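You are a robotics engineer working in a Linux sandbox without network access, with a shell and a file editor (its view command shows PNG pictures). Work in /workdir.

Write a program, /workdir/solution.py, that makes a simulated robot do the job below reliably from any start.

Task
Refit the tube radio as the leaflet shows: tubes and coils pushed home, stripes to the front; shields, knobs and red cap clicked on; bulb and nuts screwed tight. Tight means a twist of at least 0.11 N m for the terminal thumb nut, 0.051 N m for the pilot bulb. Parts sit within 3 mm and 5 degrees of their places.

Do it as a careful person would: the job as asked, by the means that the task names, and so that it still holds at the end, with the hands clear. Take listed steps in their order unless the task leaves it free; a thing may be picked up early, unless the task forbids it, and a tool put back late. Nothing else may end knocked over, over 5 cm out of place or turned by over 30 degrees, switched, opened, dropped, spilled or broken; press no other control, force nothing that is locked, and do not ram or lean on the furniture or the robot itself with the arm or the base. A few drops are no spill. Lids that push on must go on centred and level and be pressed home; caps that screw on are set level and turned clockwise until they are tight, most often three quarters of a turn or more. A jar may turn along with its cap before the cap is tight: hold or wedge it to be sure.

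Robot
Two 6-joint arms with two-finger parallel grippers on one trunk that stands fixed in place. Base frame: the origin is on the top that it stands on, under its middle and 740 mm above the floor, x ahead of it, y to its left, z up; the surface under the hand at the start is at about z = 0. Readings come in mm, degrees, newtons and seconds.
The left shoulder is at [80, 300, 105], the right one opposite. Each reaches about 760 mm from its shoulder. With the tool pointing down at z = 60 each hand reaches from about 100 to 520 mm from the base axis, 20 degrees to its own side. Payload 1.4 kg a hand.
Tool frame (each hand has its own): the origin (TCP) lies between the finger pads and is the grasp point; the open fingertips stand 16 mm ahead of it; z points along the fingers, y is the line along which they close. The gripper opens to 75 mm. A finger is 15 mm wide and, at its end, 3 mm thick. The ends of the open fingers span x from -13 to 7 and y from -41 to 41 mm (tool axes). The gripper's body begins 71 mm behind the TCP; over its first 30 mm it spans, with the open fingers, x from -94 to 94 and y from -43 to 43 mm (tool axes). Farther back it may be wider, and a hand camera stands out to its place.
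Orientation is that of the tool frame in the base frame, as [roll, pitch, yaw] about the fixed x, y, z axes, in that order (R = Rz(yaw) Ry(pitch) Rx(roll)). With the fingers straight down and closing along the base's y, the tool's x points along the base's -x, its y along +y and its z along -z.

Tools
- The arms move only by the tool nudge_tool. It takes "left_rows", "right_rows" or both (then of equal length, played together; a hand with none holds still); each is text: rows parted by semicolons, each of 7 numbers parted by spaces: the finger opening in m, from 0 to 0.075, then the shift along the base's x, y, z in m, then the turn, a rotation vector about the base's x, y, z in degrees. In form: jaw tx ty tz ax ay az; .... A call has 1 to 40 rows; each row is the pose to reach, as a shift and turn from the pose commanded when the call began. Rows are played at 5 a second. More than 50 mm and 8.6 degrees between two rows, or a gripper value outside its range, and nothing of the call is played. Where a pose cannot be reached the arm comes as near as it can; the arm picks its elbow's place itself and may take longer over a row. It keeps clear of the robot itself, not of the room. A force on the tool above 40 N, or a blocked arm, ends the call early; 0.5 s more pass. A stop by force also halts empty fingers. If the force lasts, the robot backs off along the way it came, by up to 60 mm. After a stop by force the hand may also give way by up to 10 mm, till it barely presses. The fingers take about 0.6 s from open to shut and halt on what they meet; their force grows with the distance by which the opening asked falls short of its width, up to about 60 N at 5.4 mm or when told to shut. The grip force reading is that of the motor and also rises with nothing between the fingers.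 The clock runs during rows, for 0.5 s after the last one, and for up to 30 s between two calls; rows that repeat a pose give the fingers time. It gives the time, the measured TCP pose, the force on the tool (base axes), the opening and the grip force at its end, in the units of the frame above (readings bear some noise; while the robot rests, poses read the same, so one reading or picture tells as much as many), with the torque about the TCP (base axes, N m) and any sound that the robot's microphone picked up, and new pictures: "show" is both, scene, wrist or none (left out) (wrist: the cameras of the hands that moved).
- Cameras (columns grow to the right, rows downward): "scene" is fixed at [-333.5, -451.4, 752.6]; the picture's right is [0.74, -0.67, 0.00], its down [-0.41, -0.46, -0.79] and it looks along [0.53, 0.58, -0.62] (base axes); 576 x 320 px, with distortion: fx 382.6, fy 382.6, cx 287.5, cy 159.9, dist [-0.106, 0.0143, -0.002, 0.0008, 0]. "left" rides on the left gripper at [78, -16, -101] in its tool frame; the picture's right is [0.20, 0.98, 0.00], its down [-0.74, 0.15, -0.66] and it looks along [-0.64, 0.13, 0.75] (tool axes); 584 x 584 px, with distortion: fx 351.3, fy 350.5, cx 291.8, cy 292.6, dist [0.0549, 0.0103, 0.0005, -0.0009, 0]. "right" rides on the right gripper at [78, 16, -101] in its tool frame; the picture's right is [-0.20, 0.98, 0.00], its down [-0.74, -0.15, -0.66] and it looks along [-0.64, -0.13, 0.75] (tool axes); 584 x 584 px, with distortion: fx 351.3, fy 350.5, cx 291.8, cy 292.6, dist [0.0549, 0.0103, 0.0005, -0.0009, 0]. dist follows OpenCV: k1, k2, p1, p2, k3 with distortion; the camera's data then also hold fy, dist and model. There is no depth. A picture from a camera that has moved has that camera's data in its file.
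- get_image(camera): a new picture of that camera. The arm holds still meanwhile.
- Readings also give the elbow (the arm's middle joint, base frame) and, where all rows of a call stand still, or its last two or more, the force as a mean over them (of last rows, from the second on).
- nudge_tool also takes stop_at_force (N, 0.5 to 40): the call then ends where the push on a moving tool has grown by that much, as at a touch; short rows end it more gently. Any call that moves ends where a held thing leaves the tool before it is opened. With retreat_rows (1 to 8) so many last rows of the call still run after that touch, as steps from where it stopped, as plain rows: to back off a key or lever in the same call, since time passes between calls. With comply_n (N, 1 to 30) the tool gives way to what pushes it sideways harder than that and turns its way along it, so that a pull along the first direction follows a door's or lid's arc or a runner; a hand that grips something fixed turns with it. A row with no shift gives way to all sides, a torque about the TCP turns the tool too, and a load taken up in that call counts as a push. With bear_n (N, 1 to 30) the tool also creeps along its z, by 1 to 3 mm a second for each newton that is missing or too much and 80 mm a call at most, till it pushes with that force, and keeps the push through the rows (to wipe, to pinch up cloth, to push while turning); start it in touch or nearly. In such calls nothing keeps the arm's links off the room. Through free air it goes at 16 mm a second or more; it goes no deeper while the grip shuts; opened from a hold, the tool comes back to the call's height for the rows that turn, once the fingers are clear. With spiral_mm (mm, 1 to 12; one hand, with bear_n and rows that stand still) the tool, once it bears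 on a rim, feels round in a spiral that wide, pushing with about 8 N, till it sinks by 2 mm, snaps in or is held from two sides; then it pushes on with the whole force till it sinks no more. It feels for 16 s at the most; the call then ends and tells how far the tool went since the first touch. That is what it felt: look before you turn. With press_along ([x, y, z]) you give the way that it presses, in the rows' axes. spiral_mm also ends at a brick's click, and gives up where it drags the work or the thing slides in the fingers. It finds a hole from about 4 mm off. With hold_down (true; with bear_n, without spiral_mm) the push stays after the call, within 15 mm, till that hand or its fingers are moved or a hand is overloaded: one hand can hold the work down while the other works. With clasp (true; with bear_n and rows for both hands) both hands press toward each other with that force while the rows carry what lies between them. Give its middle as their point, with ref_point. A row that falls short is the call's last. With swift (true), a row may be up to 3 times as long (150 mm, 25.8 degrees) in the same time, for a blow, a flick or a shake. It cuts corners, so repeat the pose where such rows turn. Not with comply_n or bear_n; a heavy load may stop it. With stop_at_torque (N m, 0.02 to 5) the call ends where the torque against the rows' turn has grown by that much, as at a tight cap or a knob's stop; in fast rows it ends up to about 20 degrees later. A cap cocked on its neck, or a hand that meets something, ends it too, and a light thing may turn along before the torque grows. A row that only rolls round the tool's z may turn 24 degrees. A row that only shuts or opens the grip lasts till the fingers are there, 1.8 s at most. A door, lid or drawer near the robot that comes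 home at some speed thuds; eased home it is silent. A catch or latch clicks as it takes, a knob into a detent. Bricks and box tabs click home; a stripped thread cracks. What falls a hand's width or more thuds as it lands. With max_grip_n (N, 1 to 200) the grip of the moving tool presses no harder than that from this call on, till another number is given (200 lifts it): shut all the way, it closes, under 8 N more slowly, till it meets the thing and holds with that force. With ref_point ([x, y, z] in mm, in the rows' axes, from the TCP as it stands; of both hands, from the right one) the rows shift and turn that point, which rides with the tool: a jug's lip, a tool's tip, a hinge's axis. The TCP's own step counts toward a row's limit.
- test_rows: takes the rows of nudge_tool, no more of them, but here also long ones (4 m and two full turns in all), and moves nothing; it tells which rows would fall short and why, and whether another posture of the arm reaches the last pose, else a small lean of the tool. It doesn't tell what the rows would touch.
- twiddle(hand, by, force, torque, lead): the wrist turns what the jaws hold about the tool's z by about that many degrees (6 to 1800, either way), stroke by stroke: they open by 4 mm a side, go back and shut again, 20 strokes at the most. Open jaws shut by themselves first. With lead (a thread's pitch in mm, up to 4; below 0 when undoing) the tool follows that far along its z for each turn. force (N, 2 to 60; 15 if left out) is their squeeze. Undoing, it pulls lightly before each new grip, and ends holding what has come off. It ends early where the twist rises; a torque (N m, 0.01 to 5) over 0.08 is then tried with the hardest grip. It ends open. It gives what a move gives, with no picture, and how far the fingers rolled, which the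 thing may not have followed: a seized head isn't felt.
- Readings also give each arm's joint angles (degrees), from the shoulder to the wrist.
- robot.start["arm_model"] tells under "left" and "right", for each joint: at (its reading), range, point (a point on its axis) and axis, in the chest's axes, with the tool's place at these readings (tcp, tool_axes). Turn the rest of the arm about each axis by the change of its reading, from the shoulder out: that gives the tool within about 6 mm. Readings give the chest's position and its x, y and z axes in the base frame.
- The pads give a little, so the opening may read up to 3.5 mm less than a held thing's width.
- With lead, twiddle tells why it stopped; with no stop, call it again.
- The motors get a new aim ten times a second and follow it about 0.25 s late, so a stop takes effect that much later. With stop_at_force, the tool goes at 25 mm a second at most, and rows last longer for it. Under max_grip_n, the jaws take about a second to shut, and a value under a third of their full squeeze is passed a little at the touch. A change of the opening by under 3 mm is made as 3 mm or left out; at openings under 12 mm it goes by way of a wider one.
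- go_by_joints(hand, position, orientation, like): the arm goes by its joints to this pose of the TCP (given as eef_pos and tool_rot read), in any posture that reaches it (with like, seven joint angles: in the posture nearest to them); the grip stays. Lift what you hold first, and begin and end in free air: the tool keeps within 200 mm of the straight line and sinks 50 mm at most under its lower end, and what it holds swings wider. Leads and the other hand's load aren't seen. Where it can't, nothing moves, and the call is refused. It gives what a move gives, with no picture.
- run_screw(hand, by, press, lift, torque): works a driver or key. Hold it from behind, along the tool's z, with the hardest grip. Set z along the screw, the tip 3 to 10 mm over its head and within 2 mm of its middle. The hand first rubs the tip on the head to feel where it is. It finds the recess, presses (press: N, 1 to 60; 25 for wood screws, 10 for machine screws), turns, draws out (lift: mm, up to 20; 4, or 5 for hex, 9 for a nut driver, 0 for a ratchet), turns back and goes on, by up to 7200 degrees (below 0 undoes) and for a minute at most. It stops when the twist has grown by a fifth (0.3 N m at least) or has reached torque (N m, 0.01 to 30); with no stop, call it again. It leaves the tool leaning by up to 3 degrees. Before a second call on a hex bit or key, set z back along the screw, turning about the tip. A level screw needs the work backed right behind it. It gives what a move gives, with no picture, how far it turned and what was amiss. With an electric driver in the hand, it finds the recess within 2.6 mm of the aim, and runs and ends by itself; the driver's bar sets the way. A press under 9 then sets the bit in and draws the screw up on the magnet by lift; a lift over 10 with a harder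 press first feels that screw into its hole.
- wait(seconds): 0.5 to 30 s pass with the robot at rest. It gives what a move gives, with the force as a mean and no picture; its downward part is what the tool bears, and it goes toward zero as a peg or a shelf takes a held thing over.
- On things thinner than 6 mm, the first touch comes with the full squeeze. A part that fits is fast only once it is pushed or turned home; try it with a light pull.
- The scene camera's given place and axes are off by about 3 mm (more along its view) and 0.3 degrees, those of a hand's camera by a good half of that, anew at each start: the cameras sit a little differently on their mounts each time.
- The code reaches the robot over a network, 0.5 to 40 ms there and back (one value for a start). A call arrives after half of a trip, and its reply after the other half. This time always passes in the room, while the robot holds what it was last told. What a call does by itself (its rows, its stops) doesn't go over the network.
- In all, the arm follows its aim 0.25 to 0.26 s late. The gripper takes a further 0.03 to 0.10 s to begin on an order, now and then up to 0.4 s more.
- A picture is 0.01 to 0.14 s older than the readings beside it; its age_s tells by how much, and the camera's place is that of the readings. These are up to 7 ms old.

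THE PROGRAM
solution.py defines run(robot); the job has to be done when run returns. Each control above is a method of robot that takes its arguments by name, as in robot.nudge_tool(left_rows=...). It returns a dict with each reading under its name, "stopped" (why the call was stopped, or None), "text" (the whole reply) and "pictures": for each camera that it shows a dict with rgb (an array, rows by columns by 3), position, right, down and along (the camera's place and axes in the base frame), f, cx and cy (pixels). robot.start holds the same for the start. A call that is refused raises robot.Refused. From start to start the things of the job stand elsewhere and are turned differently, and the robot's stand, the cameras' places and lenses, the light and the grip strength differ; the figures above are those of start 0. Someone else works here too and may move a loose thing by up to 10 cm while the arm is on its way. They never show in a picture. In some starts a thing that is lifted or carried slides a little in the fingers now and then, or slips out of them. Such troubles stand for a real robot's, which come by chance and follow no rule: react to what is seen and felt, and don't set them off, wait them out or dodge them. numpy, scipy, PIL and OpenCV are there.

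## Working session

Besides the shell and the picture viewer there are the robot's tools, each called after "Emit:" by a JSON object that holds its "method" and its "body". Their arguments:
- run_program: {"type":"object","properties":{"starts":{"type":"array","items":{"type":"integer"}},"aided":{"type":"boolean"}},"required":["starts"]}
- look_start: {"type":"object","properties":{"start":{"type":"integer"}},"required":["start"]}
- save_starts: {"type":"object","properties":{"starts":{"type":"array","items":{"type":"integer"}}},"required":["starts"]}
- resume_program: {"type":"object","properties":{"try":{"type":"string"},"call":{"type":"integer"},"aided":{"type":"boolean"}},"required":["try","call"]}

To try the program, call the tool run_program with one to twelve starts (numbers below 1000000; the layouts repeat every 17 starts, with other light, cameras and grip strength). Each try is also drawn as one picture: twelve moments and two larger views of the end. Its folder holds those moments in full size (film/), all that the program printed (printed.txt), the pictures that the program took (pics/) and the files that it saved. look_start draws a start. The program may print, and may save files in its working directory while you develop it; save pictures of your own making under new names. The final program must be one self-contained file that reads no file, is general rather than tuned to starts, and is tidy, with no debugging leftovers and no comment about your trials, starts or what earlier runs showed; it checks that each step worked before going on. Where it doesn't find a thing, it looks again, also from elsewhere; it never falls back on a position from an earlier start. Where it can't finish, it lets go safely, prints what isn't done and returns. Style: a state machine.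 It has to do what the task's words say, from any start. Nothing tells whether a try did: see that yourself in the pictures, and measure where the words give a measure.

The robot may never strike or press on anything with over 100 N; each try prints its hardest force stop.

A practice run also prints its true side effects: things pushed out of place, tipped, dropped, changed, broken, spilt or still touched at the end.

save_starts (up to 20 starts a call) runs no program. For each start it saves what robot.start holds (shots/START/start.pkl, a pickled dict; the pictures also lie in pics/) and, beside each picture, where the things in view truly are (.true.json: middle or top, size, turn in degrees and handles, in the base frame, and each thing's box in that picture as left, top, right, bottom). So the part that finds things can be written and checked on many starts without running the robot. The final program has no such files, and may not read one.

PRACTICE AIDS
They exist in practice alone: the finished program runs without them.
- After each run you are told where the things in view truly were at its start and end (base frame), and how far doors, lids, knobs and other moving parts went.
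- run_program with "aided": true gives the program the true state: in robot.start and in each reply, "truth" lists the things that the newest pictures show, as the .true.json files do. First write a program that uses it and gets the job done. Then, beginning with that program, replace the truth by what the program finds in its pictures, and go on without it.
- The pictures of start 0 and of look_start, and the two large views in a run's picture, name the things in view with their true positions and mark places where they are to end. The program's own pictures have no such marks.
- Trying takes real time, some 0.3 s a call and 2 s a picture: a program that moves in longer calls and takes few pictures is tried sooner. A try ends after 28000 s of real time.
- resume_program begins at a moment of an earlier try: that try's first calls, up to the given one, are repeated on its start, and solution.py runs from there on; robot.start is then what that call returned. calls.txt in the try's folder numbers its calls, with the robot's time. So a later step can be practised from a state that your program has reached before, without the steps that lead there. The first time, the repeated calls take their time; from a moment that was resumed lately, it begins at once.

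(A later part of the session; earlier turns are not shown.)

```bash
cd /workdir/src; cat 00_head* 10_geometry* 20_kinematics* 30_things* 35_room*
```

```text
"""Refit the tube radio in the order of its leaflet.

Lengths are in mm, angles in degrees, forces in N; a pose is a 4 x 4 matrix. Each arm is first
calibrated on the print of the chassis. A state machine (class Job) then takes the parts one by
one: find, plan, pick, carry, fit and check, setting a part down for a new grip where needed.
"""
import itertools
import re
from collections import Counter
from contextlib import suppress
from dataclasses import dataclass
from enum import Enum
from functools import lru_cache

import cv2
import numpy as np
from scipy import ndimage
from scipy.sparse.csgraph import dijkstra
from scipy.spatial.transform import Rotation
# ---------------------------------------------------------------------------------- geometry

UP = np.array([0.0, 0.0, 1.0])


def rot(axis, angle):
    """Turns about the coordinate axis 0, 1 or 2; angle may be an array."""
    angle = np.radians(angle)
    i, j = (axis + 1) % 3, (axis + 2) % 3
    out = np.zeros(np.shape(angle) + (3, 3))
    out[..., axis, axis] = 1
    out[..., i, i] = out[..., j, j] = np.cos(angle)
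    out[..., j, i] = np.sin(angle)
    out[..., i, j] = -out[..., j, i]
    return out


def from_rotvec(vector):
    return Rotation.from_rotvec(np.array(vector, float), degrees=True).as_matrix()


def to_rotvec(matrix):
    return Rotation.from_matrix(matrix).as_rotvec(degrees=True)


def pose(place=(0, 0, 0), axes=np.eye(3)):
    place = np.asarray(place, float)
    out = np.zeros(np.broadcast_shapes(place.shape[:-1], axes.shape[:-2]) + (4, 4))
    out[..., :3, :3], out[..., :3, 3], out[..., 3, 3] = axes, place, 1
    return out


def turned(axes, vector):
    return np.einsum('...ij,...j->...i', axes, vector)


def inverse(frame):
    axes = np.swapaxes(frame[..., :3, :3], -1, -2)
    return pose(-turned(axes, frame[..., :3, 3]), axes)


def placed(frame, points):
    """Points given in one frame, expressed in its parent."""
    return np.asarray(points, float) @ frame[:3, :3].T + frame[:3, 3]


def shifted(frame, shift):
    return pose(frame[..., :3, 3] + shift, frame[..., :3, :3])


def twisted(frame, twist):
    """The frame shifted by twist[:3] and turned on the spot by twist[3:]."""
    return pose(frame[:3, 3] + twist[:3], from_rotvec(twist[3:]) @ frame[:3, :3])


def twist_between(start, end):
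    turn = to_rotvec(end[..., :3, :3] @ np.swapaxes(start[..., :3, :3], -1, -2))
    return np.concatenate([end[..., :3, 3] - start[..., :3, 3], turn], -1)


def length(vector):
    return np.linalg.norm(vector, axis=-1)


def unit(vector):
    return vector / np.maximum(length(vector), 1e-9)[..., None]


def heading(vector):
    return np.degrees(np.arctan2(vector[..., 1], vector[..., 0]))


def wrapped(angle):
    return (angle + 180) % 360 - 180


def angle_between(a, b):
    return np.degrees(np.arccos(np.clip(np.sum(a * b, -1), -1, 1)))


def ring(radius, height, angles):
    angles = np.radians(angles)
    return np.stack(np.broadcast_arrays(radius * np.cos(angles), radius * np.sin(angles),
                                        height), -1).astype(float)


SPINS = pose(axes=rot(2, np.arange(0, 360, 10)))
# -------------------------------------------------------------------------------- kinematics

SHOULDER = {'left': np.array([60.0, 300.0, 105.0]), 'right': np.array([60.0, -300.0, 105.0])}
JOINT_AXES = (2, 1, 1, 1, 0, 2)
LINKS = np.array([[20, 0, 0], [0, 0, 264], [245, 0, 60], [0, 0, -74], [0, 0, 0],
                  [-44, 0, -166.3]])
LINK_MASSES = ((1, 1.47, (0, 0, 132)), (2, 0.98, (125, 0, 54)), (3, 0.47, (55, 0, -55)),
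               (4, 0.4, (0, 0, -5)), (5, 0.7, (-15, 0, -75)))
JOINT_LOW = np.array([-145.0, -84, -53, -174, -84, -114])
JOINT_HIGH = np.array([145.0, 114, 81, -4.5, 84, 114])
STIFFNESS = np.radians([80.0, 80, 80, 10, 10, 10])  # N m per degree
SAG = (0.03, 0.05, 0.35, 0.7)  # degrees per N m that the middle joints' readings miss
FINGERS_DOWN = np.diag([-1.0, 1.0, -1.0])


def chain(hand, joints):
    """The pose of the TCP, and each link's origin and axes, for joint angles (..., 6)."""
    axes, place, origins, frames = np.eye(3), SHOULDER[hand], [], []
    for i, axis in enumerate(JOINT_AXES):
        axes = axes @ rot(axis, joints[..., i])
        origins.append(np.broadcast_to(place, axes.shape[:-1]))
        frames.append(axes)
        place = place + axes @ LINKS[i]
    return pose(place, axes @ FINGERS_DOWN), origins, frames


def forward(hand, joints):
    return chain(hand, joints)[0]


def backward(hand, tool):
    """Joint angles for tool poses, elbow up; NaN where a pose is too far off."""
    axes = tool[..., :3, :3]
    wrist = tool[..., :3, 3] + axes @ LINKS[5] - SHOULDER[hand]
    swing = heading(wrist)
    rest = rot(2, -swing) @ axes @ FINGERS_DOWN
    lean = np.degrees(np.arcsin(np.clip(-rest[..., 1, 2], -1, 1)))
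    pitch = np.arctan2(rest[..., 0, 2], rest[..., 2, 2])
    roll = np.degrees(np.arctan2(rest[..., 1, 0], rest[..., 1, 1]))
    out = length(wrist[..., :2]) + 74 * np.sin(pitch) - 20
    up = wrist[..., 2] + 74 * np.cos(pitch)
    upper, fore, span = LINKS[1, 2], length(LINKS[2]), np.hypot(out, up)
    span = np.where((span > 30) & (span < upper + fore - 0.5), span, np.nan)
    at_shoulder = np.arccos((upper ** 2 + span ** 2 - fore ** 2) / (2 * upper * span))
    at_elbow = np.arccos((upper ** 2 + fore ** 2 - span ** 2) / (2 * upper * fore))
    shoulder = np.degrees(np.arctan2(out, up) - at_shoulder)
    elbow = 180 - np.degrees(at_elbow + np.arctan2(LINKS[2, 0], LINKS[2, 2]))
    return np.stack([swing, shoulder, elbow, np.degrees(pitch) - shoulder - elbow, lean, roll], -1)


def joint_room(joints):
    """Degrees left to the nearest joint limit; negative beyond one or out of reach."""
    return np.nan_to_num(np.minimum(joints - JOINT_LOW, JOINT_HIGH - joints).min(-1), nan=-99)


def joint_torques(hand, joints, force, point):
    """Torques (N m) about the joints from a force that acts at a point of the hand."""
    _, origins, frames = chain(hand, joints)
    return np.stack([np.sum(frames[i][..., axis] * np.cross(point - origins[i], force), -1) / 1000
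                     for i, axis in enumerate(JOINT_AXES)], -1)


def flex(hand, tool, point):
    """How far, in mm per N, the readings overrun a point of the hand that pushes down."""
    levers = joint_torques(hand, backward(hand, tool), UP, point)
    return 1000 * levers[..., 1:5] ** 2 @ np.radians(SAG)


def weight_torques(hand, joints):
    _, origins, frames = chain(hand, joints)
    out = np.zeros(np.shape(joints))
    for link, mass, centre in LINK_MASSES:
        at = origins[link] + frames[link] @ centre
        for i in range(1, link + 1):
            lever, axis = at - origins[i], frames[i][..., JOINT_AXES[i]]
            out[..., i] += 0.00981 * mass * (axis[..., 1] * lever[..., 0]
                                             - axis[..., 0] * lever[..., 1])
    return out


class Calibration:
    """Where a hand and its camera truly are, given the joint readings.

    The values are: shift (3) and tilt (2) of the arm's foot, joint offsets (6), sag per
    N m of weight (4) and play (4) of the middle joints, and the camera's twist on its mount (6).
    """
    EXPECTED = np.r_[np.zeros(11), SAG, np.full(4, 0.06), np.zeros(6)]
    SPREAD = np.r_[25, 25, 8, 0.6, 1.2, 3, 1, 1, 3, 3, 3, 0.02, 0.04, 0.15, 0.25,
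                   np.full(4, 0.08), 1.2, 1.2, 1.2, 0.12, 0.12, 0.12]
    NOISE = np.diag([0.3, 0.3, 0.2, 0.07, 0.07, 0.07]) ** 2

    def __init__(self, hand, given_mount):
        self.hand, self.given_mount = hand, given_mount
        self.values = self.EXPECTED.copy()
        self.covariance = np.diag(self.SPREAD ** 2)
        self.sightings = []

    def foot(self, values):
        axes = from_rotvec([values[3], values[4], 0])
        return pose(values[:3] + SHOULDER[self.hand] - axes @ SHOULDER[self.hand], axes)

    def bend(self, joints, values):
        load = weight_torques(self.hand, joints)
        return (values[5:11] + np.r_[0, values[11:15], 0] * load
                + np.r_[0, values[15:19], 0] * np.tanh(load / 0.05))

    def tool(self, joints, values=None):
        values = self.values if values is None else values
        return self.foot(values) @ forward(self.hand, joints + self.bend(joints, values))

    def links(self, joints):
        """The true poses of the tool and of each link."""
        tool, origins, frames = chain(self.hand, joints + self.bend(joints, self.values))
        foot = self.foot(self.values)
        return foot @ tool, [foot @ pose(*link) for link in zip(origins, frames)]

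    def mount(self, values=None):
        return twisted(self.given_mount, (self.values if values is None else values)[19:])

    def joints(self, tool):
        """The readings at which the hand truly has these poses."""
        true = backward(self.hand, inverse(self.foot(self.values)) @ tool)
        return true - self.bend(true - self.values[5:11], self.values)

    def sensitivity(self, joints):
        """The camera's poses at these readings and their change with each value."""
        def camera(values):
            return self.tool(joints, values) @ self.mount(values)
        now = camera(self.values)
        steps = np.eye(len(self.values)) * 1e-3
        return now, np.stack([twist_between(now, camera(self.values + s)) for s in steps], -1) * 1e3

    def doubt(self, joints):
        """Covariance of the camera's pose at these readings."""
        change = self.sensitivity(joints)[1]
        return change @ self.covariance @ np.swapaxes(change, -1, -2) + self.NOISE

    def learn(self, joints, camera, covariance):
        """Take in one more measured camera pose."""
        whiten = np.linalg.inv(np.linalg.cholesky(covariance + self.NOISE))
        self.sightings.append((joints, camera, whiten))
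        joints, cameras, whiten = (np.array(column) for column in zip(*self.sightings))
        for step in range(3):
            now, change = self.sensitivity(joints)
            miss, change = turned(whiten, twist_between(now, cameras)), whiten @ change
            robust = step > 0 or len(joints) > 6
            weight = 1 / (1 + robust * np.sum(miss ** 2, -1) / 30)
            normal = np.einsum('n,nij,nik->jk', weight, change, change) + np.diag(self.SPREAD ** -2)
            pull = (np.einsum('n,nij,ni->j', weight, change, miss)
                    + (self.EXPECTED - self.values) / self.SPREAD ** 2)
            self.covariance = np.linalg.inv(normal)
            self.values = self.values + self.covariance @ pull
# ------------------------------------------------------------------------------------- parts
# A part's frame has z along its axis, the origin in the foot of its body and the stripe at -x.
# The chassis' frame has its origin in the middle of the top plate and its front at -x.

@dataclass(eq=False)
class Kind:
    name: str
    outline: tuple       # (radius, height, colours up to the next corner), from the foot up
    grips: tuple = ()    # (height on the part, how far that point is ahead of the TCP)
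    seat: float = 0.0    # height of its foot over the plate when it is home
    entry: float = 0.0   # ... when it first meets its socket
    clear: float = 0.0   # ... when it passes over all that it encloses
    stripe: tuple = ()   # (colour, top); it is 4 mm wide and begins at the foot
    pins: float = 0.0    # their length
    glass: tuple = ()    # (radius, height) of a clear envelope
    post: float = 0.0    # radius of what stands on the plate to take it
    twist: float = 0.0   # N m that count as tight

    def __post_init__(self):
        self.corners = np.array([corner[:2] for corner in self.outline], float)
        self.colours = np.array([bits(corner[2]) for corner in self.outline[:-1]])
        self.sides = np.diff(self.corners, axis=0)
        self.normals = unit(self.sides)[:, ::-1] * (1, -1)
        self.hull = np.array([*self.corners, *self.glass, (10 * (self.pins > 0), -self.pins)])
        self.radius, self.height = self.hull.max(0)
        self.middle = np.array([0, 0, (self.height - self.pins) / 2])
        self.opening, self.rise = 2 * self.radius + 12, max(0, self.clear - 35)
        lying = min((self.resting(tilt) for tilt in np.arange(75, 105, 0.5)),
                    key=lambda frame: placed(frame, self.middle)[2] + 3 * abs(frame[2, 2]))
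        self.rests = self.resting(0), lying, self.resting(180)
        at, side = (np.repeat(column, 9, 0) for column in self.spread(self.radius / 5 + self.height / 25))
        angle = np.arange(len(side)) * 41.7
        colours = self.colours[side]
        weights = at[:, 0] / np.sqrt((colours[:, None] == colours) @ at[:, 0])
        self.skin = only((ring(*at.T, angle), ring(*self.normals[side].T, angle), colours, weights), colours > 0)

    def resting(self, tilt):
        """Its frame when it rests at this tilt with its middle over the origin."""
        frame = pose(axes=rot(1, tilt)) @ pose(-self.middle)
        return shifted(frame, -self.extent(frame)[0] * UP)

    def extent(self, frame):
        """The heights of its lowest and highest point."""
        heights = frame[2, 3] + self.hull[:, 1] * frame[2, 2]
        radii = self.hull[:, 0] * length(frame[2, :2])
        return np.min(heights - radii), np.max(heights + radii)

    def spheres(self):
        size = min(self.radius, self.height / 2)
        heights = np.linspace(size - self.pins, self.height - size, int(self.height / size) + 1)
        return np.array([(0, 0, height, self.radius + 1) for height in heights])

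    def spread(self, spacing):
        """Points spread evenly along the outline, with the side that each lies on."""
        ends = np.r_[0, np.cumsum(length(self.sides))]
        at = np.interp(np.arange(spacing / 2, ends[-1], spacing), ends, np.arange(len(ends)))
        side = at.astype(int)
        return self.corners[side] + self.sides[side] * (at % 1)[:, None], side

    def showing(self, points, eye):
        """Which points the part does not hide: their rays meet none of its cones."""
        points, rays = points[:, None], unit(eye - points)[:, None]
        across, up = self.normals[:, 0] ** 2, self.normals[:, 1]
        level = np.sum(self.normals * self.corners[:-1], 1) - up * points[..., 2]
        a = across * length(rays[..., :2]) ** 2 - (up * rays[..., 2]) ** 2 + 1e-12
        b = across * np.sum((points * rays)[..., :2], -1) + level * up * rays[..., 2]
        c = across * length(points[..., :2]) ** 2 - level ** 2
        steps = (np.multiply.outer((-1, 1), np.sqrt(np.maximum(b * b - a * c, 0))) - b) / a
        hits = points + steps[..., None] * rays
        hits = np.stack([length(hits[..., :2]), hits[..., 2]], -1) - self.corners[:-1]
        along = np.sum(hits * self.sides, -1) / length(self.sides) ** 2
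        met = (np.abs(np.sum(hits * self.normals, -1)) < 0.01) & (np.abs(along - 0.5) < 0.5)
        return ~(met & (steps > 0.5)).any((0, 2))

    def contour(self, eye, spacing=1.5):
        """Its silhouette and the plain edges within it, as seen from the eye."""
        at, side = self.spread(spacing)
        normal = self.normals[side]
        cosine = np.sum(normal * (at - (0, eye[2])), 1) / (normal[:, 0] * length(eye[:2]) + 1e-9)
        at, side, normal, cosine = only((at, side, normal, cosine), np.abs(cosine) < 0.9)
        contours = [(ring(*at.T, angle), ring(*self.sides[side].T, angle), ring(*normal.T, angle),
                     self.colours[side], np.full(len(side), bits('any')))
                    for angle in heading(eye) + np.outer((-1, 1), np.degrees(np.arccos(cosine)))]
        counts = (2 * np.pi * self.corners[1:-1, 0] / spacing).astype(int)
        above = np.repeat(np.arange(len(counts)), counts) + 1
        angle = np.concatenate([np.linspace(0, 360, count, endpoint=False) for count in counts])
        points, tangents = ring(*self.corners[above].T, angle), ring(1, 0, angle + 90)
        lower, upper = (ring(*self.normals[side].T, angle) for side in (above - 1, above))
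        slants = [np.sum(normal * unit(eye - points), 1) for normal in (lower, upper)]
        first, second = self.colours[above - 1], self.colours[above]
        anything = np.full(len(above), bits('any'))
        contours.append(only((points, tangents, lower + upper, np.where(slants[0] > 0, first, second), anything),
                             slants[0] * slants[1] < 0))
        plain = (first & second == 0) | (np.sum(lower * upper, 1) < 0.4)
        contours.append(only((points, tangents, ring(*self.sides[above].T, angle), first,
                              np.where(second, second, anything)), plain & (np.minimum(*slants) > 0.2)))
        contour = joined(contours)
        return only(contour, (contour[3] > 0) & self.showing(contour[0], eye))


def coil(colour, stripe):
    wound = colour + ' copper'
    outline = ((0, 0, colour), (15.6, 0, colour), (16, 15, wound), (16.4, 17, wound),
               (16.4, 45, colour), (16, 52, ''), (18, 52, colour), (18, 56, colour),
               (13, 56, colour), (13, 52, colour), (0, 52))
    return Kind(colour + ' coil', outline, ((48, 0), (50, 8)), 0, 14, 14, (stripe, 13), 14)


def knob(name, colour, skirt, inlay):
    outline = ((0, 0, ''), (3.3, 0, colour), (skirt, 0, colour), (skirt, 2.5, colour),
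               (skirt - 1, 3.5, colour), (skirt - 1.7, 18, colour), (skirt - 2.5, 19.4, colour + ' wood grey'),
               (inlay, 19.4, 'brass'), (inlay - 0.5, 20, 'brass'), (0, 20.1))
    return Kind(name, outline, ((12, 9), (14, 11)), 3, 16, 16, post=5)


def tube(name, colour, stripe, base, mica, silver, glass, grip):
    """mica: the discs' radius and heights; silver: the corners of the mirrored top."""
    disc, low, high = mica
    outline = ((0, 0, colour), (base, 0, colour), (base, 23, ''), (4, 24, ''), (4, low, ''),
               (disc, low, ''), (disc / 2, low + 0.5, ''), (disc / 2, high - 0.5, ''),
               (disc, high, 'grey'), (0, high, ''), (0, silver[0][1], ''),
               *((*corner, 'grey') for corner in silver))
    return Kind(name, outline, ((grip, 0),), 0, 14, 14, (stripe, 21), 14, glass)


LIGHT = 'pale grey'
NUT = Kind('thumb nut', ((2.8, 0, 'brass'), (7, 0, 'brass'), (7, 4, 'brass'), (11, 4, 'brass'),
                         (10.8, 14, 'brass'), (2.8, 14, ''), (2.8, 0)),
           ((9, 10), (10, 12)), 6, 19, 19, post=7, twist=0.11)
BULB = Kind('pilot bulb', ((0, 0, 'brass'), (2.5, 0, 'brass'), (4.2, 2, 'brass'), (4.2, 10, 'brass'),
                           (5.8, 10, 'brass'), (6, 12, 'pale'), (7.5, 15, 'pale'),
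                           (7.5, 24, 'pale'), (5.5, 28.5, 'pale'), (0, 30)),
            ((20, 9), (21, 14)), 2, 12, 12, post=10.5, twist=0.051)
CAP = Kind('red cap', ((0, 12, ''), (11, 12, ''), (11, 0, ''), (13.5, 0, 'grey'), (13.5, 12, 'red'),
                       (13, 30, 'red'), (9.5, 36.5, 'red'), (0, 39)),
           ((22, 6), (23, 11)), 0, 12, 33)
SHIELD = Kind('tube shield', ((0, 0, 'dark grey'), (19.7, 0, 'grey'), (19.5, 77, 'grey'),
                              (16.5, 82, 'grey'), (6.8, 82, ''), (0, 82)),
              ((62, 2), (64, 9), (42, 4)), 0, 7, 75, post=18)
SMALL_KNOB = knob('small knob', 'brown', 13.3, 6.3)
LARGE_KNOB = knob('large knob', 'dark', 19.3, 9.7)
RED_COIL, YELLOW_COIL, BLUE_COIL = coil('red', LIGHT), coil('yellow', 'dark'), coil('blue', LIGHT)
SLIM_TUBE = tube('slim tube', 'dark', LIGHT, 14, (10, 30, 57), ((11.5, 67), (7, 72.5), (0, 74)),
                 ((13.5, 60),), 52)
POWER_TUBE = tube('power tube', 'brown', LIGHT, 16, (13.5, 36, 75), ((13, 89), (8, 96), (0, 97)),
                  ((20, 58), (18, 68), (12.5, 88)), 60)
RECTIFIER = tube('rectifier tube', LIGHT, 'red', 16, (15.5, 37, 78), ((12.5, 94.5), (6, 99.5), (0, 100)),
                 ((22, 62), (23, 74), (20, 87)), 74)
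MAST_FOOT = Kind('foot of the mast', ((0, 0, ''), (50, 0, 'grey dark'), (50, 50, 'grey dark'), (0, 50)))

PLATE_HEIGHT, HOLDER_HEIGHT = 50.0, 20.0
# The leaflet's steps in their order, with each part's place on the plate.
LEAFLET = (((NUT, (-70, 152)), (NUT, (-70, 102))),
           ((BULB, (-70, -148)),),
           ((CAP, (-70, -148)),),
           ((LARGE_KNOB, (-70, -24)), (SMALL_KNOB, (-70, 42)), (SMALL_KNOB, (-70, -88))),
           ((BLUE_COIL, (-4, -140)), (YELLOW_COIL, (-4, 0)), (RED_COIL, (-4, 140))),
           ((SLIM_TUBE, (-4, -70)), (SLIM_TUBE, (-4, 70))),
           ((SHIELD, (-4, 70)), (SHIELD, (-4, -70))),
           ((RECTIFIER, (64, -25)),),
           ((POWER_TUBE, (64, 55)), (POWER_TUBE, (64, 130))))
STEPS = sum(LEAFLET, ())


@dataclass(eq=False)
class Part:
    kind: Kind
    frame: np.ndarray
    sureness: float
    stripe_seen: bool = False
    step: tuple = None   # the step in whose place it sits, loosely or fitted
    fastenings: int = 0  # how often it was pressed or screwed there
    fast: bool = False   # whether it clicked or got tight

    @property
    def lying(self):
        return abs(self.frame[2, 2]) < 0.7

    @property
    def middle(self):
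        return placed(self.frame, self.kind.middle)

    def block(self):
        return column(self.frame, self.kind.radius, -self.kind.pins, self.kind.height)

    def overlaps(self, other):
        return clearance(moved_spheres(self.frame, self.kind.spheres() * (1, 1, 1, 0.5)), [other.block()]) < 0
# --------------------------------------------------------------------------------- obstacles

ROOMY = 25.0  # a clearance beyond which nothing is gained


class Block:
    """A box between two corners of a frame, its upright edges rounded."""

    def __init__(self, frame, low, high, rounding=0.0):
        self.frame = frame @ pose(np.add(low, high) / 2)
        self.half, self.rounding = np.subtract(high, low) / 2, rounding
        self.span = np.abs(self.frame[:3, :3]) @ self.half

    def distance(self, points):
        def corner(a, b):
            return np.hypot(np.maximum(a, 0), np.maximum(b, 0)) + np.minimum(np.maximum(a, b), 0)
        local = np.abs((points - self.frame[:3, 3]) @ self.frame[:3, :3]) - self.half
        x, y, z = np.moveaxis(local, -1, 0)
        return corner(corner(x + self.rounding, y + self.rounding) - self.rounding, z)


def column(frame, radius, low, high):
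    return Block(frame, (-radius, -radius, low), (radius, radius, high), radius)


def clearance(spheres, blocks, enough=ROOMY):
    """The least gap to the blocks for each set of spheres (..., spheres, x y z radius)."""
    flat = spheres.reshape(-1, 4)
    gaps = np.full(len(flat), enough)
    low, high = (flat[:, :3].T - flat[:, 3] - enough).copy(), (flat[:, :3].T + flat[:, 3] + enough).copy()
    lowest, highest = low.min(1, initial=np.inf), high.max(1, initial=-np.inf)
    for block in blocks:
        first, last = block.frame[:3, 3] - block.span, block.frame[:3, 3] + block.span
        if (lowest < last).all() and (highest > first).all():
            near = np.flatnonzero(((low < last[:, None]) & (high > first[:, None])).all(0))
            gaps[near] = np.minimum(gaps[near], block.distance(flat[near, :3]) - flat[near, 3])
    return gaps.reshape(spheres.shape[:-1]).min(-1)


def gaps_at(points, blocks, enough=ROOMY):
    return clearance(np.insert(points, 3, 0, -1)[..., None, :], blocks, enough)


def moved_spheres(frames, spheres):
    spheres = np.asarray(spheres, float)
    centres = spheres[:, :3] @ np.swapaxes(frames[..., :3, :3], -1, -2) + frames[..., None, :3, 3]
    return np.concatenate([centres, np.broadcast_to(spheres[:, 3:], centres.shape[:-1] + (1,))], -1)


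def finger_section(depth):
    """Back edge, front edge and thickness of a finger at some z of the tool."""
    return np.interp(depth, [-52, -38, -22, 15.5], [-92, -60, -40, -7]), 7.0, 6.9 - depth / 4


@lru_cache(None)
def hand_spheres(hand, jaw):
    spheres = []
    for depth in (13.8, 9, 3, -4, -13, -24, -37, -53):
        back, front, thick = finger_section(depth)
        count = 2 + int((front - back - thick) / max(14, 1.1 * thick))
        spheres += [(x, side * (jaw + thick) / 2, depth, thick / 2) for side in (-1, 1)
                    for x in np.linspace(back + thick / 2, front - thick / 2 + 0.5, count)]
    spheres += [(x, y, -80, 17) for x in (-82, -56, -30, -4) for y in (-30, 0, 30)]
    spheres += [(-44, 0, z, 35) for z in (-110, -145, -180)] + [(-82, 0, -104, 19)]
    camera = np.array([83, -17.5 if hand == 'left' else 17.5, -107, 18])
    spheres += [camera, *np.linspace((-15, 0, -122, 13), camera * [1, 1, 1, 0.6], 5)[1:4]]
    return np.array(spheres, float)


LINK_SPHERES = {1: [(0, 0, z, 38) for z in (120, 170, 215, 264)],
                2: [(x, 0, 58, 38) for x in (55, 105, 155, 200, 245)],
                3: [(48, 0, -28, 36), (68, 0, -74, 38)]}


def stand_blocks(frame):
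    """The mast of the fixed camera and the feet of the arms."""
    blocks = [column(frame, 51, 0, 52), Block(frame, (-36, -36, 0), (36, 36, 80)),
              column(frame, 28, 0, 115), column(frame @ pose((0, 0, 90), rot(1, -21)), 26, 0, 600)]
    for foot in frame @ pose([shoulder * (1, 1, 0) for shoulder in SHOULDER.values()]):
        blocks += [column(foot, 56, 0, 140), Block(foot, (-42, -106, 0), (42, 106, 18))]
    return blocks


def chassis_blocks(frame):
    blocks = [Block(frame, (-107, -180, -PLATE_HEIGHT), (103, 180, 0)),
              Block(frame, (38, -163, 0), (94, -87, 57))]
    for kind, place in STEPS:
        if kind.post:
            blocks.append(column(frame @ pose((*place, 0)), kind.post, 0, kind.entry))
    return blocks


def unknown_blocks(chassis):
    """The room to keep out of before the things on the table are known."""
    return [Block(pose(), (-200, -1100, 0), (900, 1100, 100)), Block(pose(), (480, -1100, 0), (900, 1100, 180)),
            Block(chassis, (-600, 190, 0), (600, 1400, 75)), Block(chassis, (-600, -1400, 0), (600, -190, 75))]
```

```bash
cd /workdir/src; cat 60_arm* 65_bench*
```

```text
# -------------------------------------------------------------------------------------- arms

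class Trouble(Exception):
    """A step did not work out."""


class NoWay(Trouble):
    """An arm has no free way to its goal, and has not moved."""


def eased(count):
    """Shares of a move, row by row, for a move of so many rows at full speed."""
    speeds = np.r_[0.35, 0.7, np.ones(max(0, int(np.ceil(count - 2.3)))), 0.75, 0.4, 0.1, 0]
    speeds = speeds if count > 1 else np.array([0.6, 0.4])
    return np.cumsum(speeds) / speeds.sum()


def line(start, end, speed):
    """The rows of a straight move at about so many mm a second."""
    twist = twist_between(start, end)
    count = int(max(length(twist[:3]) * 5 / speed, length(twist[3:]) / 4)) + 2
    return [twisted(start, twist * np.sin(angle) ** 2) for angle in np.linspace(0, np.pi / 2, count + 1)[1:]]


class Arm:
    """Moves one hand in true coordinates and keeps track of the pose that was commanded."""
    BACKLASH = 0.11
    RAISED = np.array([-20.0, -4, -8, 0])  # shoulder, elbow, wrist and lean, clear of the table
    DETOURS = np.pad([(-7, 0), (0, -10), (-15, 0), (-5, -20), (-28, 3), (-12, -32)], ((0, 0), (1, 3)))

    def __init__(self, robot, hand):
        self.robot, self.hand = robot, hand
        self.side = np.sign(SHOULDER[hand][1])
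        self.swing, self.heard = 0.0, ''
        self.note(robot.start)
        self.aim, self.aim_weight, self.jaw = self.read_pose, 10, min(self.width, 75.0)
        camera = camera_pose(robot.start['pictures'][hand])
        self.model = Calibration(hand, inverse(self.read_pose) @ camera)
        self.trim, self.gains = np.zeros(3), np.ones(3)
        self.load, self.parked = np.zeros((0, 4)), self.raised(self.joints)

    def note(self, reply):
        def reading(name):
            return np.array(reply[f'{self.hand}_{name}'])
        self.reply = reply
        self.heard += reply.get('heard') or ''
        axes = Rotation.from_euler('xyz', reading('tool_rot'), degrees=True).as_matrix()
        self.read_pose = pose(reading('eef_pos'), axes)
        self.force, self.torque = reading('ft_force'), reading('ft_torque')
        self.width = float(reading('width'))
        self.joints = backward(self.hand, self.read_pose)
        self.joints[0] += np.clip(self.swing - self.joints[0], -self.BACKLASH, self.BACKLASH)
        self.swing = self.joints[0]

    @property
    def tool(self):
        return self.model.tool(self.joints)

    # What the arm would touch.

    def spheres(self, joints, jaw, load):
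        tool, links = self.model.links(joints)
        hand = moved_spheres(tool, np.r_[hand_spheres(self.hand, round(jaw)), load])
        limbs = [moved_spheres(links[i], spheres) for i, spheres in LINK_SPHERES.items()]
        return hand, np.concatenate(limbs, -2), links[1]

    def room(self, joints, blocks, jaw, load=np.zeros((0, 4))):
        """Clearance from the blocks and the arm's own upper link, and height over the table."""
        hand, limbs, upper = self.spheres(joints, jaw, load)
        local = (hand[..., :3] - upper[..., None, :3, 3]) @ upper[..., :3, :3]
        local[..., 2] -= np.clip(local[..., 2], 0, LINKS[1, 2])
        own = (length(local) - hand[..., 3]).min(-1) - 48
        spheres = np.concatenate([hand, limbs], -2)
        return np.minimum(clearance(spheres, blocks), own), (spheres[..., 2] - spheres[..., 3]).min(-1)

    def blocks(self):
        """The room that the arm takes when it is parked."""
        limbs = self.spheres(self.parked, self.width, self.load)[1]
        return [Block(self.model.tool(self.parked), (-100, -62, -215), (102, 62, 16)),
                *(column(pose(sphere[:3]), sphere[3], -sphere[3], sphere[3]) for sphere in limbs)]

    def raised(self, joints):
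        return np.r_[joints[0], self.RAISED, joints[5]]

    def route(self, goal, blocks):
        """A short way through the air to the goal, as joint waypoints."""
        if joint_room(goal) < -1:
            raise NoWay('the pose is out of reach')
        ends = np.array([self.joints, goal])
        jaw = self.width if len(self.load) else max(self.jaw, self.width)
        gaps, heights = self.room(ends, blocks, jaw, self.load)
        tips = forward(self.hand, ends)[:, :3, 3]

        def free(joints):
            away = length(forward(self.hand, joints)[:, None, :3, 3] - tips)
            gap, height = self.room(joints, blocks, jaw, self.load)
            return ((gap >= np.min(gaps - 2 + 0.1 * away, 1, initial=16))
                    & (height >= np.min(heights - 2 + 0.2 * away, 1, initial=52)))

        @lru_cache(None)
        def passable(a, b):
            count = 3 + int(np.max(np.abs(nodes[a] - nodes[b]) / [2, 2, 2, 3, 3, 6]))
            return free(np.linspace(nodes[a], nodes[b], count)).all()

        scatter = np.random.default_rng(0).normal((0, -12, -5, 0, 0, 0), (10, 14, 16, 20, 12, 15), (120, 6))
        nodes = np.r_[ends, [self.raised(end) for end in ends],
                      (np.r_[self.DETOURS, scatter][:, None] + ends).reshape(-1, 6)]
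        nodes[2:] = np.clip(nodes[2:], JOINT_LOW + 2, JOINT_HIGH - 2)
        nodes = nodes[free(nodes)][:60]
        costs = np.max(np.abs(nodes[:, None] - nodes) * [1, 1.5, 1.5, 1, 1, 0.6], -1)
        costs += length(nodes[:, None] - nodes) / 4 + 10
        refusals = 0
        while refusals < 6:
            before = dijkstra(costs, indices=0, return_predecessors=True)[1]
            if before[1] < 0:
                break
            way = [1]
            while way[0]:
                way.insert(0, before[way[0]])
            blocked = next((leg for leg in zip(way, way[1:]) if not passable(*leg)), None)
            if blocked is None:
                leg = self.refused_leg(nodes[way])
                if leg is None:
                    return nodes[way[1:]]
                blocked, refusals = (way[leg], way[leg + 1]), refusals + 1
            costs[blocked] = np.inf
        raise NoWay('there is no free way for the arm')

    def refused_leg(self, waypoints):
        """The first leg of a way on which the robot says that it would fall short."""
        count = 40 // (len(waypoints) - 1)
        path = np.concatenate([np.linspace(a, b, count + 1)[1:] for a, b in zip(waypoints, waypoints[1:])])
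        text = self.robot.test_rows(**self.rows(forward(self.hand, path)))['text']
        row = re.search(r'fall short: row (\d+)', text)
        return row and (int(row[1]) - 1) // count

    # Moves.

    def rows(self, aims):
        rows = twist_between(self.aim, np.array(aims)) / [1000, 1000, 1000, 1, 1, 1]
        for before, turn in zip(rows[:, 3:], rows[1:, 3:]):
            turn -= 360 * unit(turn) * (length(turn - before) > 180)
        text = ';'.join(' '.join(f'{v:.5f}' for v in (self.jaw / 1000, *row)) for row in rows)
        return {self.hand + '_rows': text}

    def send(self, aims, **options):
        """Play commanded poses; gives the reason if the robot stopped or fell short."""
        for first in range(0, len(aims), 40):
            batch = aims[first:first + 40]
            self.note(self.robot.nudge_tool(**self.rows(batch), **options))
            short = any('out of reach' in name for name in self.reply)
            reason = self.reply['stopped'] or short and 'the pose is out of reach'
            self.aim = batch[-1]
            if reason:
                self.aim, self.aim_weight = self.read_pose, 0
                return reason
        return ''

    def play(self, aims, **options):
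        reason = self.send(aims, **options)
        if reason:
            raise Trouble(reason)

    def hang_free(self):
        """A stop leaves the commanded pose in doubt; readings in free air tell it again."""
        self.aim_weight += 1
        self.aim = twisted(self.aim, twist_between(self.aim, self.read_pose) / self.aim_weight)

    def travel(self, goal, blocks):
        """Go through free air to these joint angles."""
        limits = (40, 8.4) if len(self.load) else (50, 13)
        aims, here = [], backward(self.hand, self.aim)
        for end in self.route(goal, blocks):
            path = np.linspace(here, end, 40)
            poses = forward(self.hand, path)
            steps = length(twist_between(poses[:-1], poses[1:]).reshape(-1, 2, 3))
            rows = np.r_[0, np.cumsum(np.max(steps / limits, -1) + 1e-9)]
            shares = np.interp(eased(rows[-1]), rows / rows[-1], np.linspace(0, 1, 40))
            aims += list(forward(self.hand, here + np.outer(shares, end - here)))
            here = end
        self.trim = np.zeros(3)
        self.play(aims, swift=not len(self.load))
        self.hang_free()

    def aim_for(self, tool, force=(0, 0, 0), point=None):
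        """The command under which the soft arm stands at this pose and exerts this force."""
        joints = self.model.joints(shifted(tool, self.trim))
        if not np.isfinite(joints).all():
            raise Trouble('the pose is out of reach')
        point = tool[:3, 3] if point is None else point
        return forward(self.hand, joints + joint_torques(self.hand, joints, force, point) / STIFFNESS)

    def glide(self, tool, speed=60, force=(0, 0, 0), point=None):
        self.play(line(self.aim, self.aim_for(tool, force, point), speed))

    def settle(self, tool, point=(0, 0, 0), within=0.7, tries=6):
        """Come down on a pose the same way till the lag of a point on the hand is trimmed out."""
        run_up = ring(3, 13, self.joints[0] + 90)
        for attempt in range(tries):
            above = self.aim_for(shifted(tool, run_up))
            self.play(line(self.aim, above, 90) + [above] + line(above, self.aim_for(tool), 30))
            miss = placed(tool, point) - placed(self.tool, point)
            if length(miss * [1, 1, 0.3]) < within:
                break
            self.trim = np.clip(self.trim + miss / (1 + attempt / 3), (-10, -10, -5), (10, 10, 16))
        return miss

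    def set_jaw(self, opening, **options):
        self.jaw = float(np.clip(opening, 0, 75))
        self.send([self.aim] * 2, **options)

    # Looking.

    def look(self):
        self.send([self.aim], show='wrist')
        return View(self.reply['pictures'][self.hand], self.model, self.joints, self.width, self.gains)

    def outlooks(self, target, distances, ray=(0, -0.28, 1)):
        """Joint angles that put the target on a ray of the camera, and the camera's places."""
        pitch, lean, roll = np.mgrid[-66:11:11, -48:49:12, -108:109:18].reshape(3, -1)
        swing = rot(2, heading(target - SHOULDER[self.hand]))
        axes = swing @ rot(1, pitch) @ rot(0, lean) @ rot(2, roll) @ FINGERS_DOWN
        seen = placed(self.model.mount(), np.outer(distances, unit(np.array(ray, float))))
        tools = np.concatenate([pose(target - axes @ point, axes) for point in seen])
        joints = self.model.joints(tools)
        good = joint_room(joints) > 1
        return joints[good], (tools[good] @ self.model.mount())[:, :3, 3]
# --------------------------------------------------------------------------------- the bench

class Bench:
    """What is known about the things on the table, and the moves that serve to find it out."""

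    def __init__(self, robot):
        self.arms = [Arm(robot, hand) for hand in SHOULDER]
        self.chassis, self.stand = None, pose()
        self.fixtures, self.holders, self.clutter, self.walls, self.unexplored = [], [], [], [], []
        self.parts, self.views = [], []

    def other(self, arm):
        return self.arms[arm is self.arms[0]]

    def blocks(self, arm=None, *without):
        """All that stands about; for an arm that moves, also the other arm and the unknown."""
        blocks = stand_blocks(self.stand) + self.fixtures + self.holders + self.clutter + self.walls
        if arm:
            blocks += self.other(arm).blocks() + self.unexplored
        return blocks + [part.block() for part in self.parts if part not in without]

    def loose(self, kind=None):
        return [part for part in self.parts if not part.step and kind in (None, part.kind)]

    def missing(self):
        return Counter(kind for kind, _ in STEPS) - Counter(part.kind for part in self.parts)

    # Moving and looking.

    def park(self, arm):
        if np.abs(arm.joints - arm.parked).max() > 5:
            arm.travel(arm.parked, self.blocks(arm))

    def go(self, arm, joints, *without):
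        """Move one arm through the air, with the other out of its way."""
        self.park(self.other(arm))
        arm.travel(np.asarray(joints, float), self.blocks(arm, *without))

    def look_at(self, target, direction=UP, distances=(170, 210, 260, 330), part=None):
        """One more picture of a place, from near this direction and unlike the last one."""
        options = []
        for arm in self.arms:
            joints, eyes = arm.outlooks(target, distances)
            gap, height = arm.room(joints, self.blocks(arm), arm.width)
            joints, eyes = only((joints, eyes), (gap > 18) & (height > 45))
            rays = unit(eyes - target)
            solid = [block for block in self.blocks(arm, part) if block not in self.unexplored]
            costs = (angle_between(rays, unit(direction)) + length(eyes - target) / 5
                     + np.abs(joints - arm.joints).max(1) / 8)
            for point in target + ring(12, 0, np.arange(0, 360, 90)):
                costs += 25 * ~in_sight(point, eyes, solid)
            for view in self.views[-1:] if part else ():
                costs += 2 * np.maximum(35 - angle_between(rays, unit(view.eye - target)), 0)
            options += [(costs[i], arm, joints[i]) for i in np.argsort(costs)[:20:8]]
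        for _, arm, joints in sorted(options, key=lambda option: option[0]):
            try:
                self.go(arm, joints)
            except Trouble as trouble:
                print(f'Looking from elsewhere, as {trouble}.')
                continue
            self.views.append(arm.look())
            return self.views[-1]
        return None

    # The survey.

    def find_radio(self):
        for arm in self.arms:
            arm.travel(arm.joints - (0, 14, 4, 0, 0, 0), self.blocks(arm))
            self.park(arm)
        for posture in ((-22, 9, -7), (-30, 6, -7), (-26, 14, -20)):
            for arm in self.arms:
                for swing in (25, -17, -60):
                    self.go(arm, (arm.side * swing, *posture, 0, 0))
                    self.views.append(arm.look())
                arm.gains = white_balance([view.rgb for view in self.views[-3:]])
                for view in self.views[-3:]:
                    view.classify(arm.gains)
            self.chassis = find_chassis(self.views)
            if self.chassis is not None:
                leaflet = self.chassis @ pose((130, 0, -PLATE_HEIGHT), rot(1, 25))
                self.fixtures = [*chassis_blocks(self.chassis), Block(leaflet, (0, -340, 0), (100, 340, 300))]
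                self.unexplored = unknown_blocks(self.chassis)
                self.measure_table(-130)
                return
        raise Trouble('the radio is not to be seen')

    def measure_table(self, margin):
        """Keep the arms over the table, and park them as far outward as it allows."""
        for view in self.views:
            view.place()
        self.walls = table_walls(self.views, margin)
        for arm in self.arms:
            postures = np.array([arm.raised([arm.side * swing, 0, 0, 0, 0, 0]) for swing in range(0, 61, 5)])
            arm.parked = postures[max(0, np.sum(arm.room(postures, self.walls, 75)[0] > 18) - 1)]

    def calibrate(self, arm, wanted=12):
        """Look at the plate from the postures that tell most about the arm."""
        outlooks = [arm.outlooks(placed(self.chassis, (10, y, 0)), (200, 270)) for y in (-70, 0, 70)]
        joints, eyes = joined(outlooks)
        joints = np.random.default_rng(0).permutation(joints[eyes[:, 2] > 190])[:2000]
        joints = joints[arm.room(joints, self.blocks(arm), arm.width)[0] > 18][:300]
        for _ in range(2 * wanted):
            if len(arm.model.sightings) >= wanted or not len(joints):
                break
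            gain = np.linalg.slogdet(arm.model.doubt(joints))[1]
            if not arm.model.sightings:
                gain = -(arm.model.tool(joints) @ arm.model.mount())[:, 2, 2] * 5
            best = joints[np.argmax(gain - np.abs(joints - arm.joints).max(1) / 150)]
            joints = joints[length(joints - best) > 25]
            with suppress(NoWay):
                self.go(arm, best)
                self.views.append(arm.look())
                learn_from_plate(self.views[-1], self.chassis, self.fixtures[1:])
        if len(arm.model.sightings) < 4:
            raise Trouble(f'the {arm.hand} camera cannot make out the plate')

    def explore(self):
        """Look over all the table within reach, and find what stands and lies on it."""
        self.unexplored = unknown_blocks(self.chassis)
        self.parts = [part for part in self.parts if part.step]
        for arm in self.arms[::-1]:
            for radius, swings in ((470, (-45, -17, 12, 40, 68)), (230, (90, 45, 0, -45, -85))):
                for target in SHOULDER[arm.hand] * (1, 1, 0) + ring(radius, 55, np.multiply(swings, arm.side)):
                    if gaps_at(target, self.walls) > -100:
                        self.look_at(target, UP, (240, 290))
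        self.measure_table(25)
        shift = np.mean([arm.model.values[:3] for arm in self.arms], 0) * (0.6, 1, 0)
        self.stand = find_mast(self.views, pose(shift), self.fixtures)
        self.holders, self.clutter = find_holders(self.views, self.walls), []
        for holder in self.holders:
            for side in (-1, 1):
                self.look_at(holder.frame[:3, 3] + 25 * UP, np.array([-1, 0.6 * side, 1]))
        filled = [Block(holder.frame, -holder.half, holder.half + 100 * UP) for holder in self.holders]
        self.clutter = find_clutter(self.views, self.walls, self.blocks() + filled)
        self.take_stock()
        self.unexplored = []

    # The parts.

    def take_stock(self, place=(0, 0), radius=np.inf):
        """Bring the list of parts in line with what the pictures show round a place."""
        blocks, known = self.blocks(None, *self.loose()), []
        for part in self.loose():
            views = best_views(self.views, part.middle, part.kind.radius, self.blocks(None, part))
            near = length(part.middle[:2] - place[:2]) < radius
            if not (near and views) or likeness(part.kind, part.frame[None], views)[0] > 0.1:
                known.append(part)
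        self.parts = [part for part in self.parts if part.step]
        decks = [(holder, 'wood') for holder in self.holders]
        known += sightings(self.missing(), self.views, table_grid(self.walls, 4, place, radius), decks, blocks)
        for surplus, least in ((False, 0.27), (True, 0.38)):
            for part in sorted(known, key=lambda part: -part.sureness):
                if part.sureness > least and (surplus or self.missing()[part.kind]):
                    if not any(part.overlaps(other) for other in self.parts):
                        self.parts.append(part)

    def seek(self, kinds, places, looks):
        """Look wherever the table has not been seen bare, near these places first."""
        grid, tried = table_grid(self.walls, 6), []
        reach = np.min([length((grid - shoulder)[..., :2]) for shoulder in SHOULDER.values()], 0)
        away = np.min([length((grid - place)[..., :2]) for place in places], 0)
        while len(tried) < looks and any(self.missing()[kind] for kind in kinds):
            bare = colour_share(self.views, grid + 5 * UP, bits('table')) > 0.4
            depth = ndimage.distance_transform_edt(np.pad(
                ~bare & (reach < 680) & (gaps_at(grid + 9 * UP, self.blocks() + tried) > 3), 1))[1:-1, 1:-1] * 6
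            if depth.max() < 10:
                break
            spot = grid[depth > 10][np.argmax((3 * np.minimum(depth, 60) - away)[depth > 10])]
            tried.append(column(pose(spot), 45, 0, 20))
            if self.look_at(spot + 10 * UP, UP, (240, 290, 360)):
                self.take_stock(spot, 170)
        return not any(self.missing()[kind] for kind in kinds)

    def inspect(self, part):
        """What close pictures show in place of a loose part; None if it is not of its kind."""
        kind, self.views = part.kind, []
        side = -part.frame[:3, 2 if part.lying else 0]
        target = part.middle if part.lying or not kind.stripe else placed(part.frame, 18 * UP)
        for direction in (side + 0.7 * UP, side + 3 * UP):
            self.look_at(target, direction, part=part)
        self.parts.remove(part)
        before = list(self.parts)
        self.take_stock(part.middle, 20 + kind.radius)
        found = [new for new in self.loose(kind) if new not in before]
        return min(found, key=lambda new: length(new.middle - part.middle), default=None)

    def seek_stripe(self, part):
        """Look round a part till its stripe shows, as far as the arms can."""
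        for looks_left in (2, 1, 0):
            part.frame, part.stripe_seen = find_stripe(part.kind, part.frame, self.views, self.blocks(None, part))
            if part.stripe_seen or not looks_left:
                return
            self.look_at(placed(part.frame, 10 * UP), 0.6 * UP - part.frame[:3, 0], part=part)

    def as_seen(self, view, frame):
        """Where a frame on the chassis is to the arm that took this picture."""
        plate = match_plate(view, self.chassis, self.blocks())
        return view.camera @ inverse(plate.frame) @ frame if plate.share > 0.5 else frame

    def gauge(self, part, home, view):
        """How far a part stands out of its place; None if the picture does not show it there."""
        home = self.as_seen(view, home)
        blocks = [block for block in self.blocks() if length((block.frame - home)[:2, 3]) > 8]
        matches = [match_part(part.kind, shifted(home, height * UP), [view], on_table(0.4, 0, 2, 0.5), (5, 3, 2), blocks)
                   for height in np.arange(0, part.kind.entry - part.kind.seat, 3)]
        best = max(matches, key=lambda match: match.share)
        shows = best.share > 0.3 and likeness(part.kind, best.frame[None], [view])[0] > 0.12
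        return best.frame[2, 3] - home[2, 3] if shows else None
```

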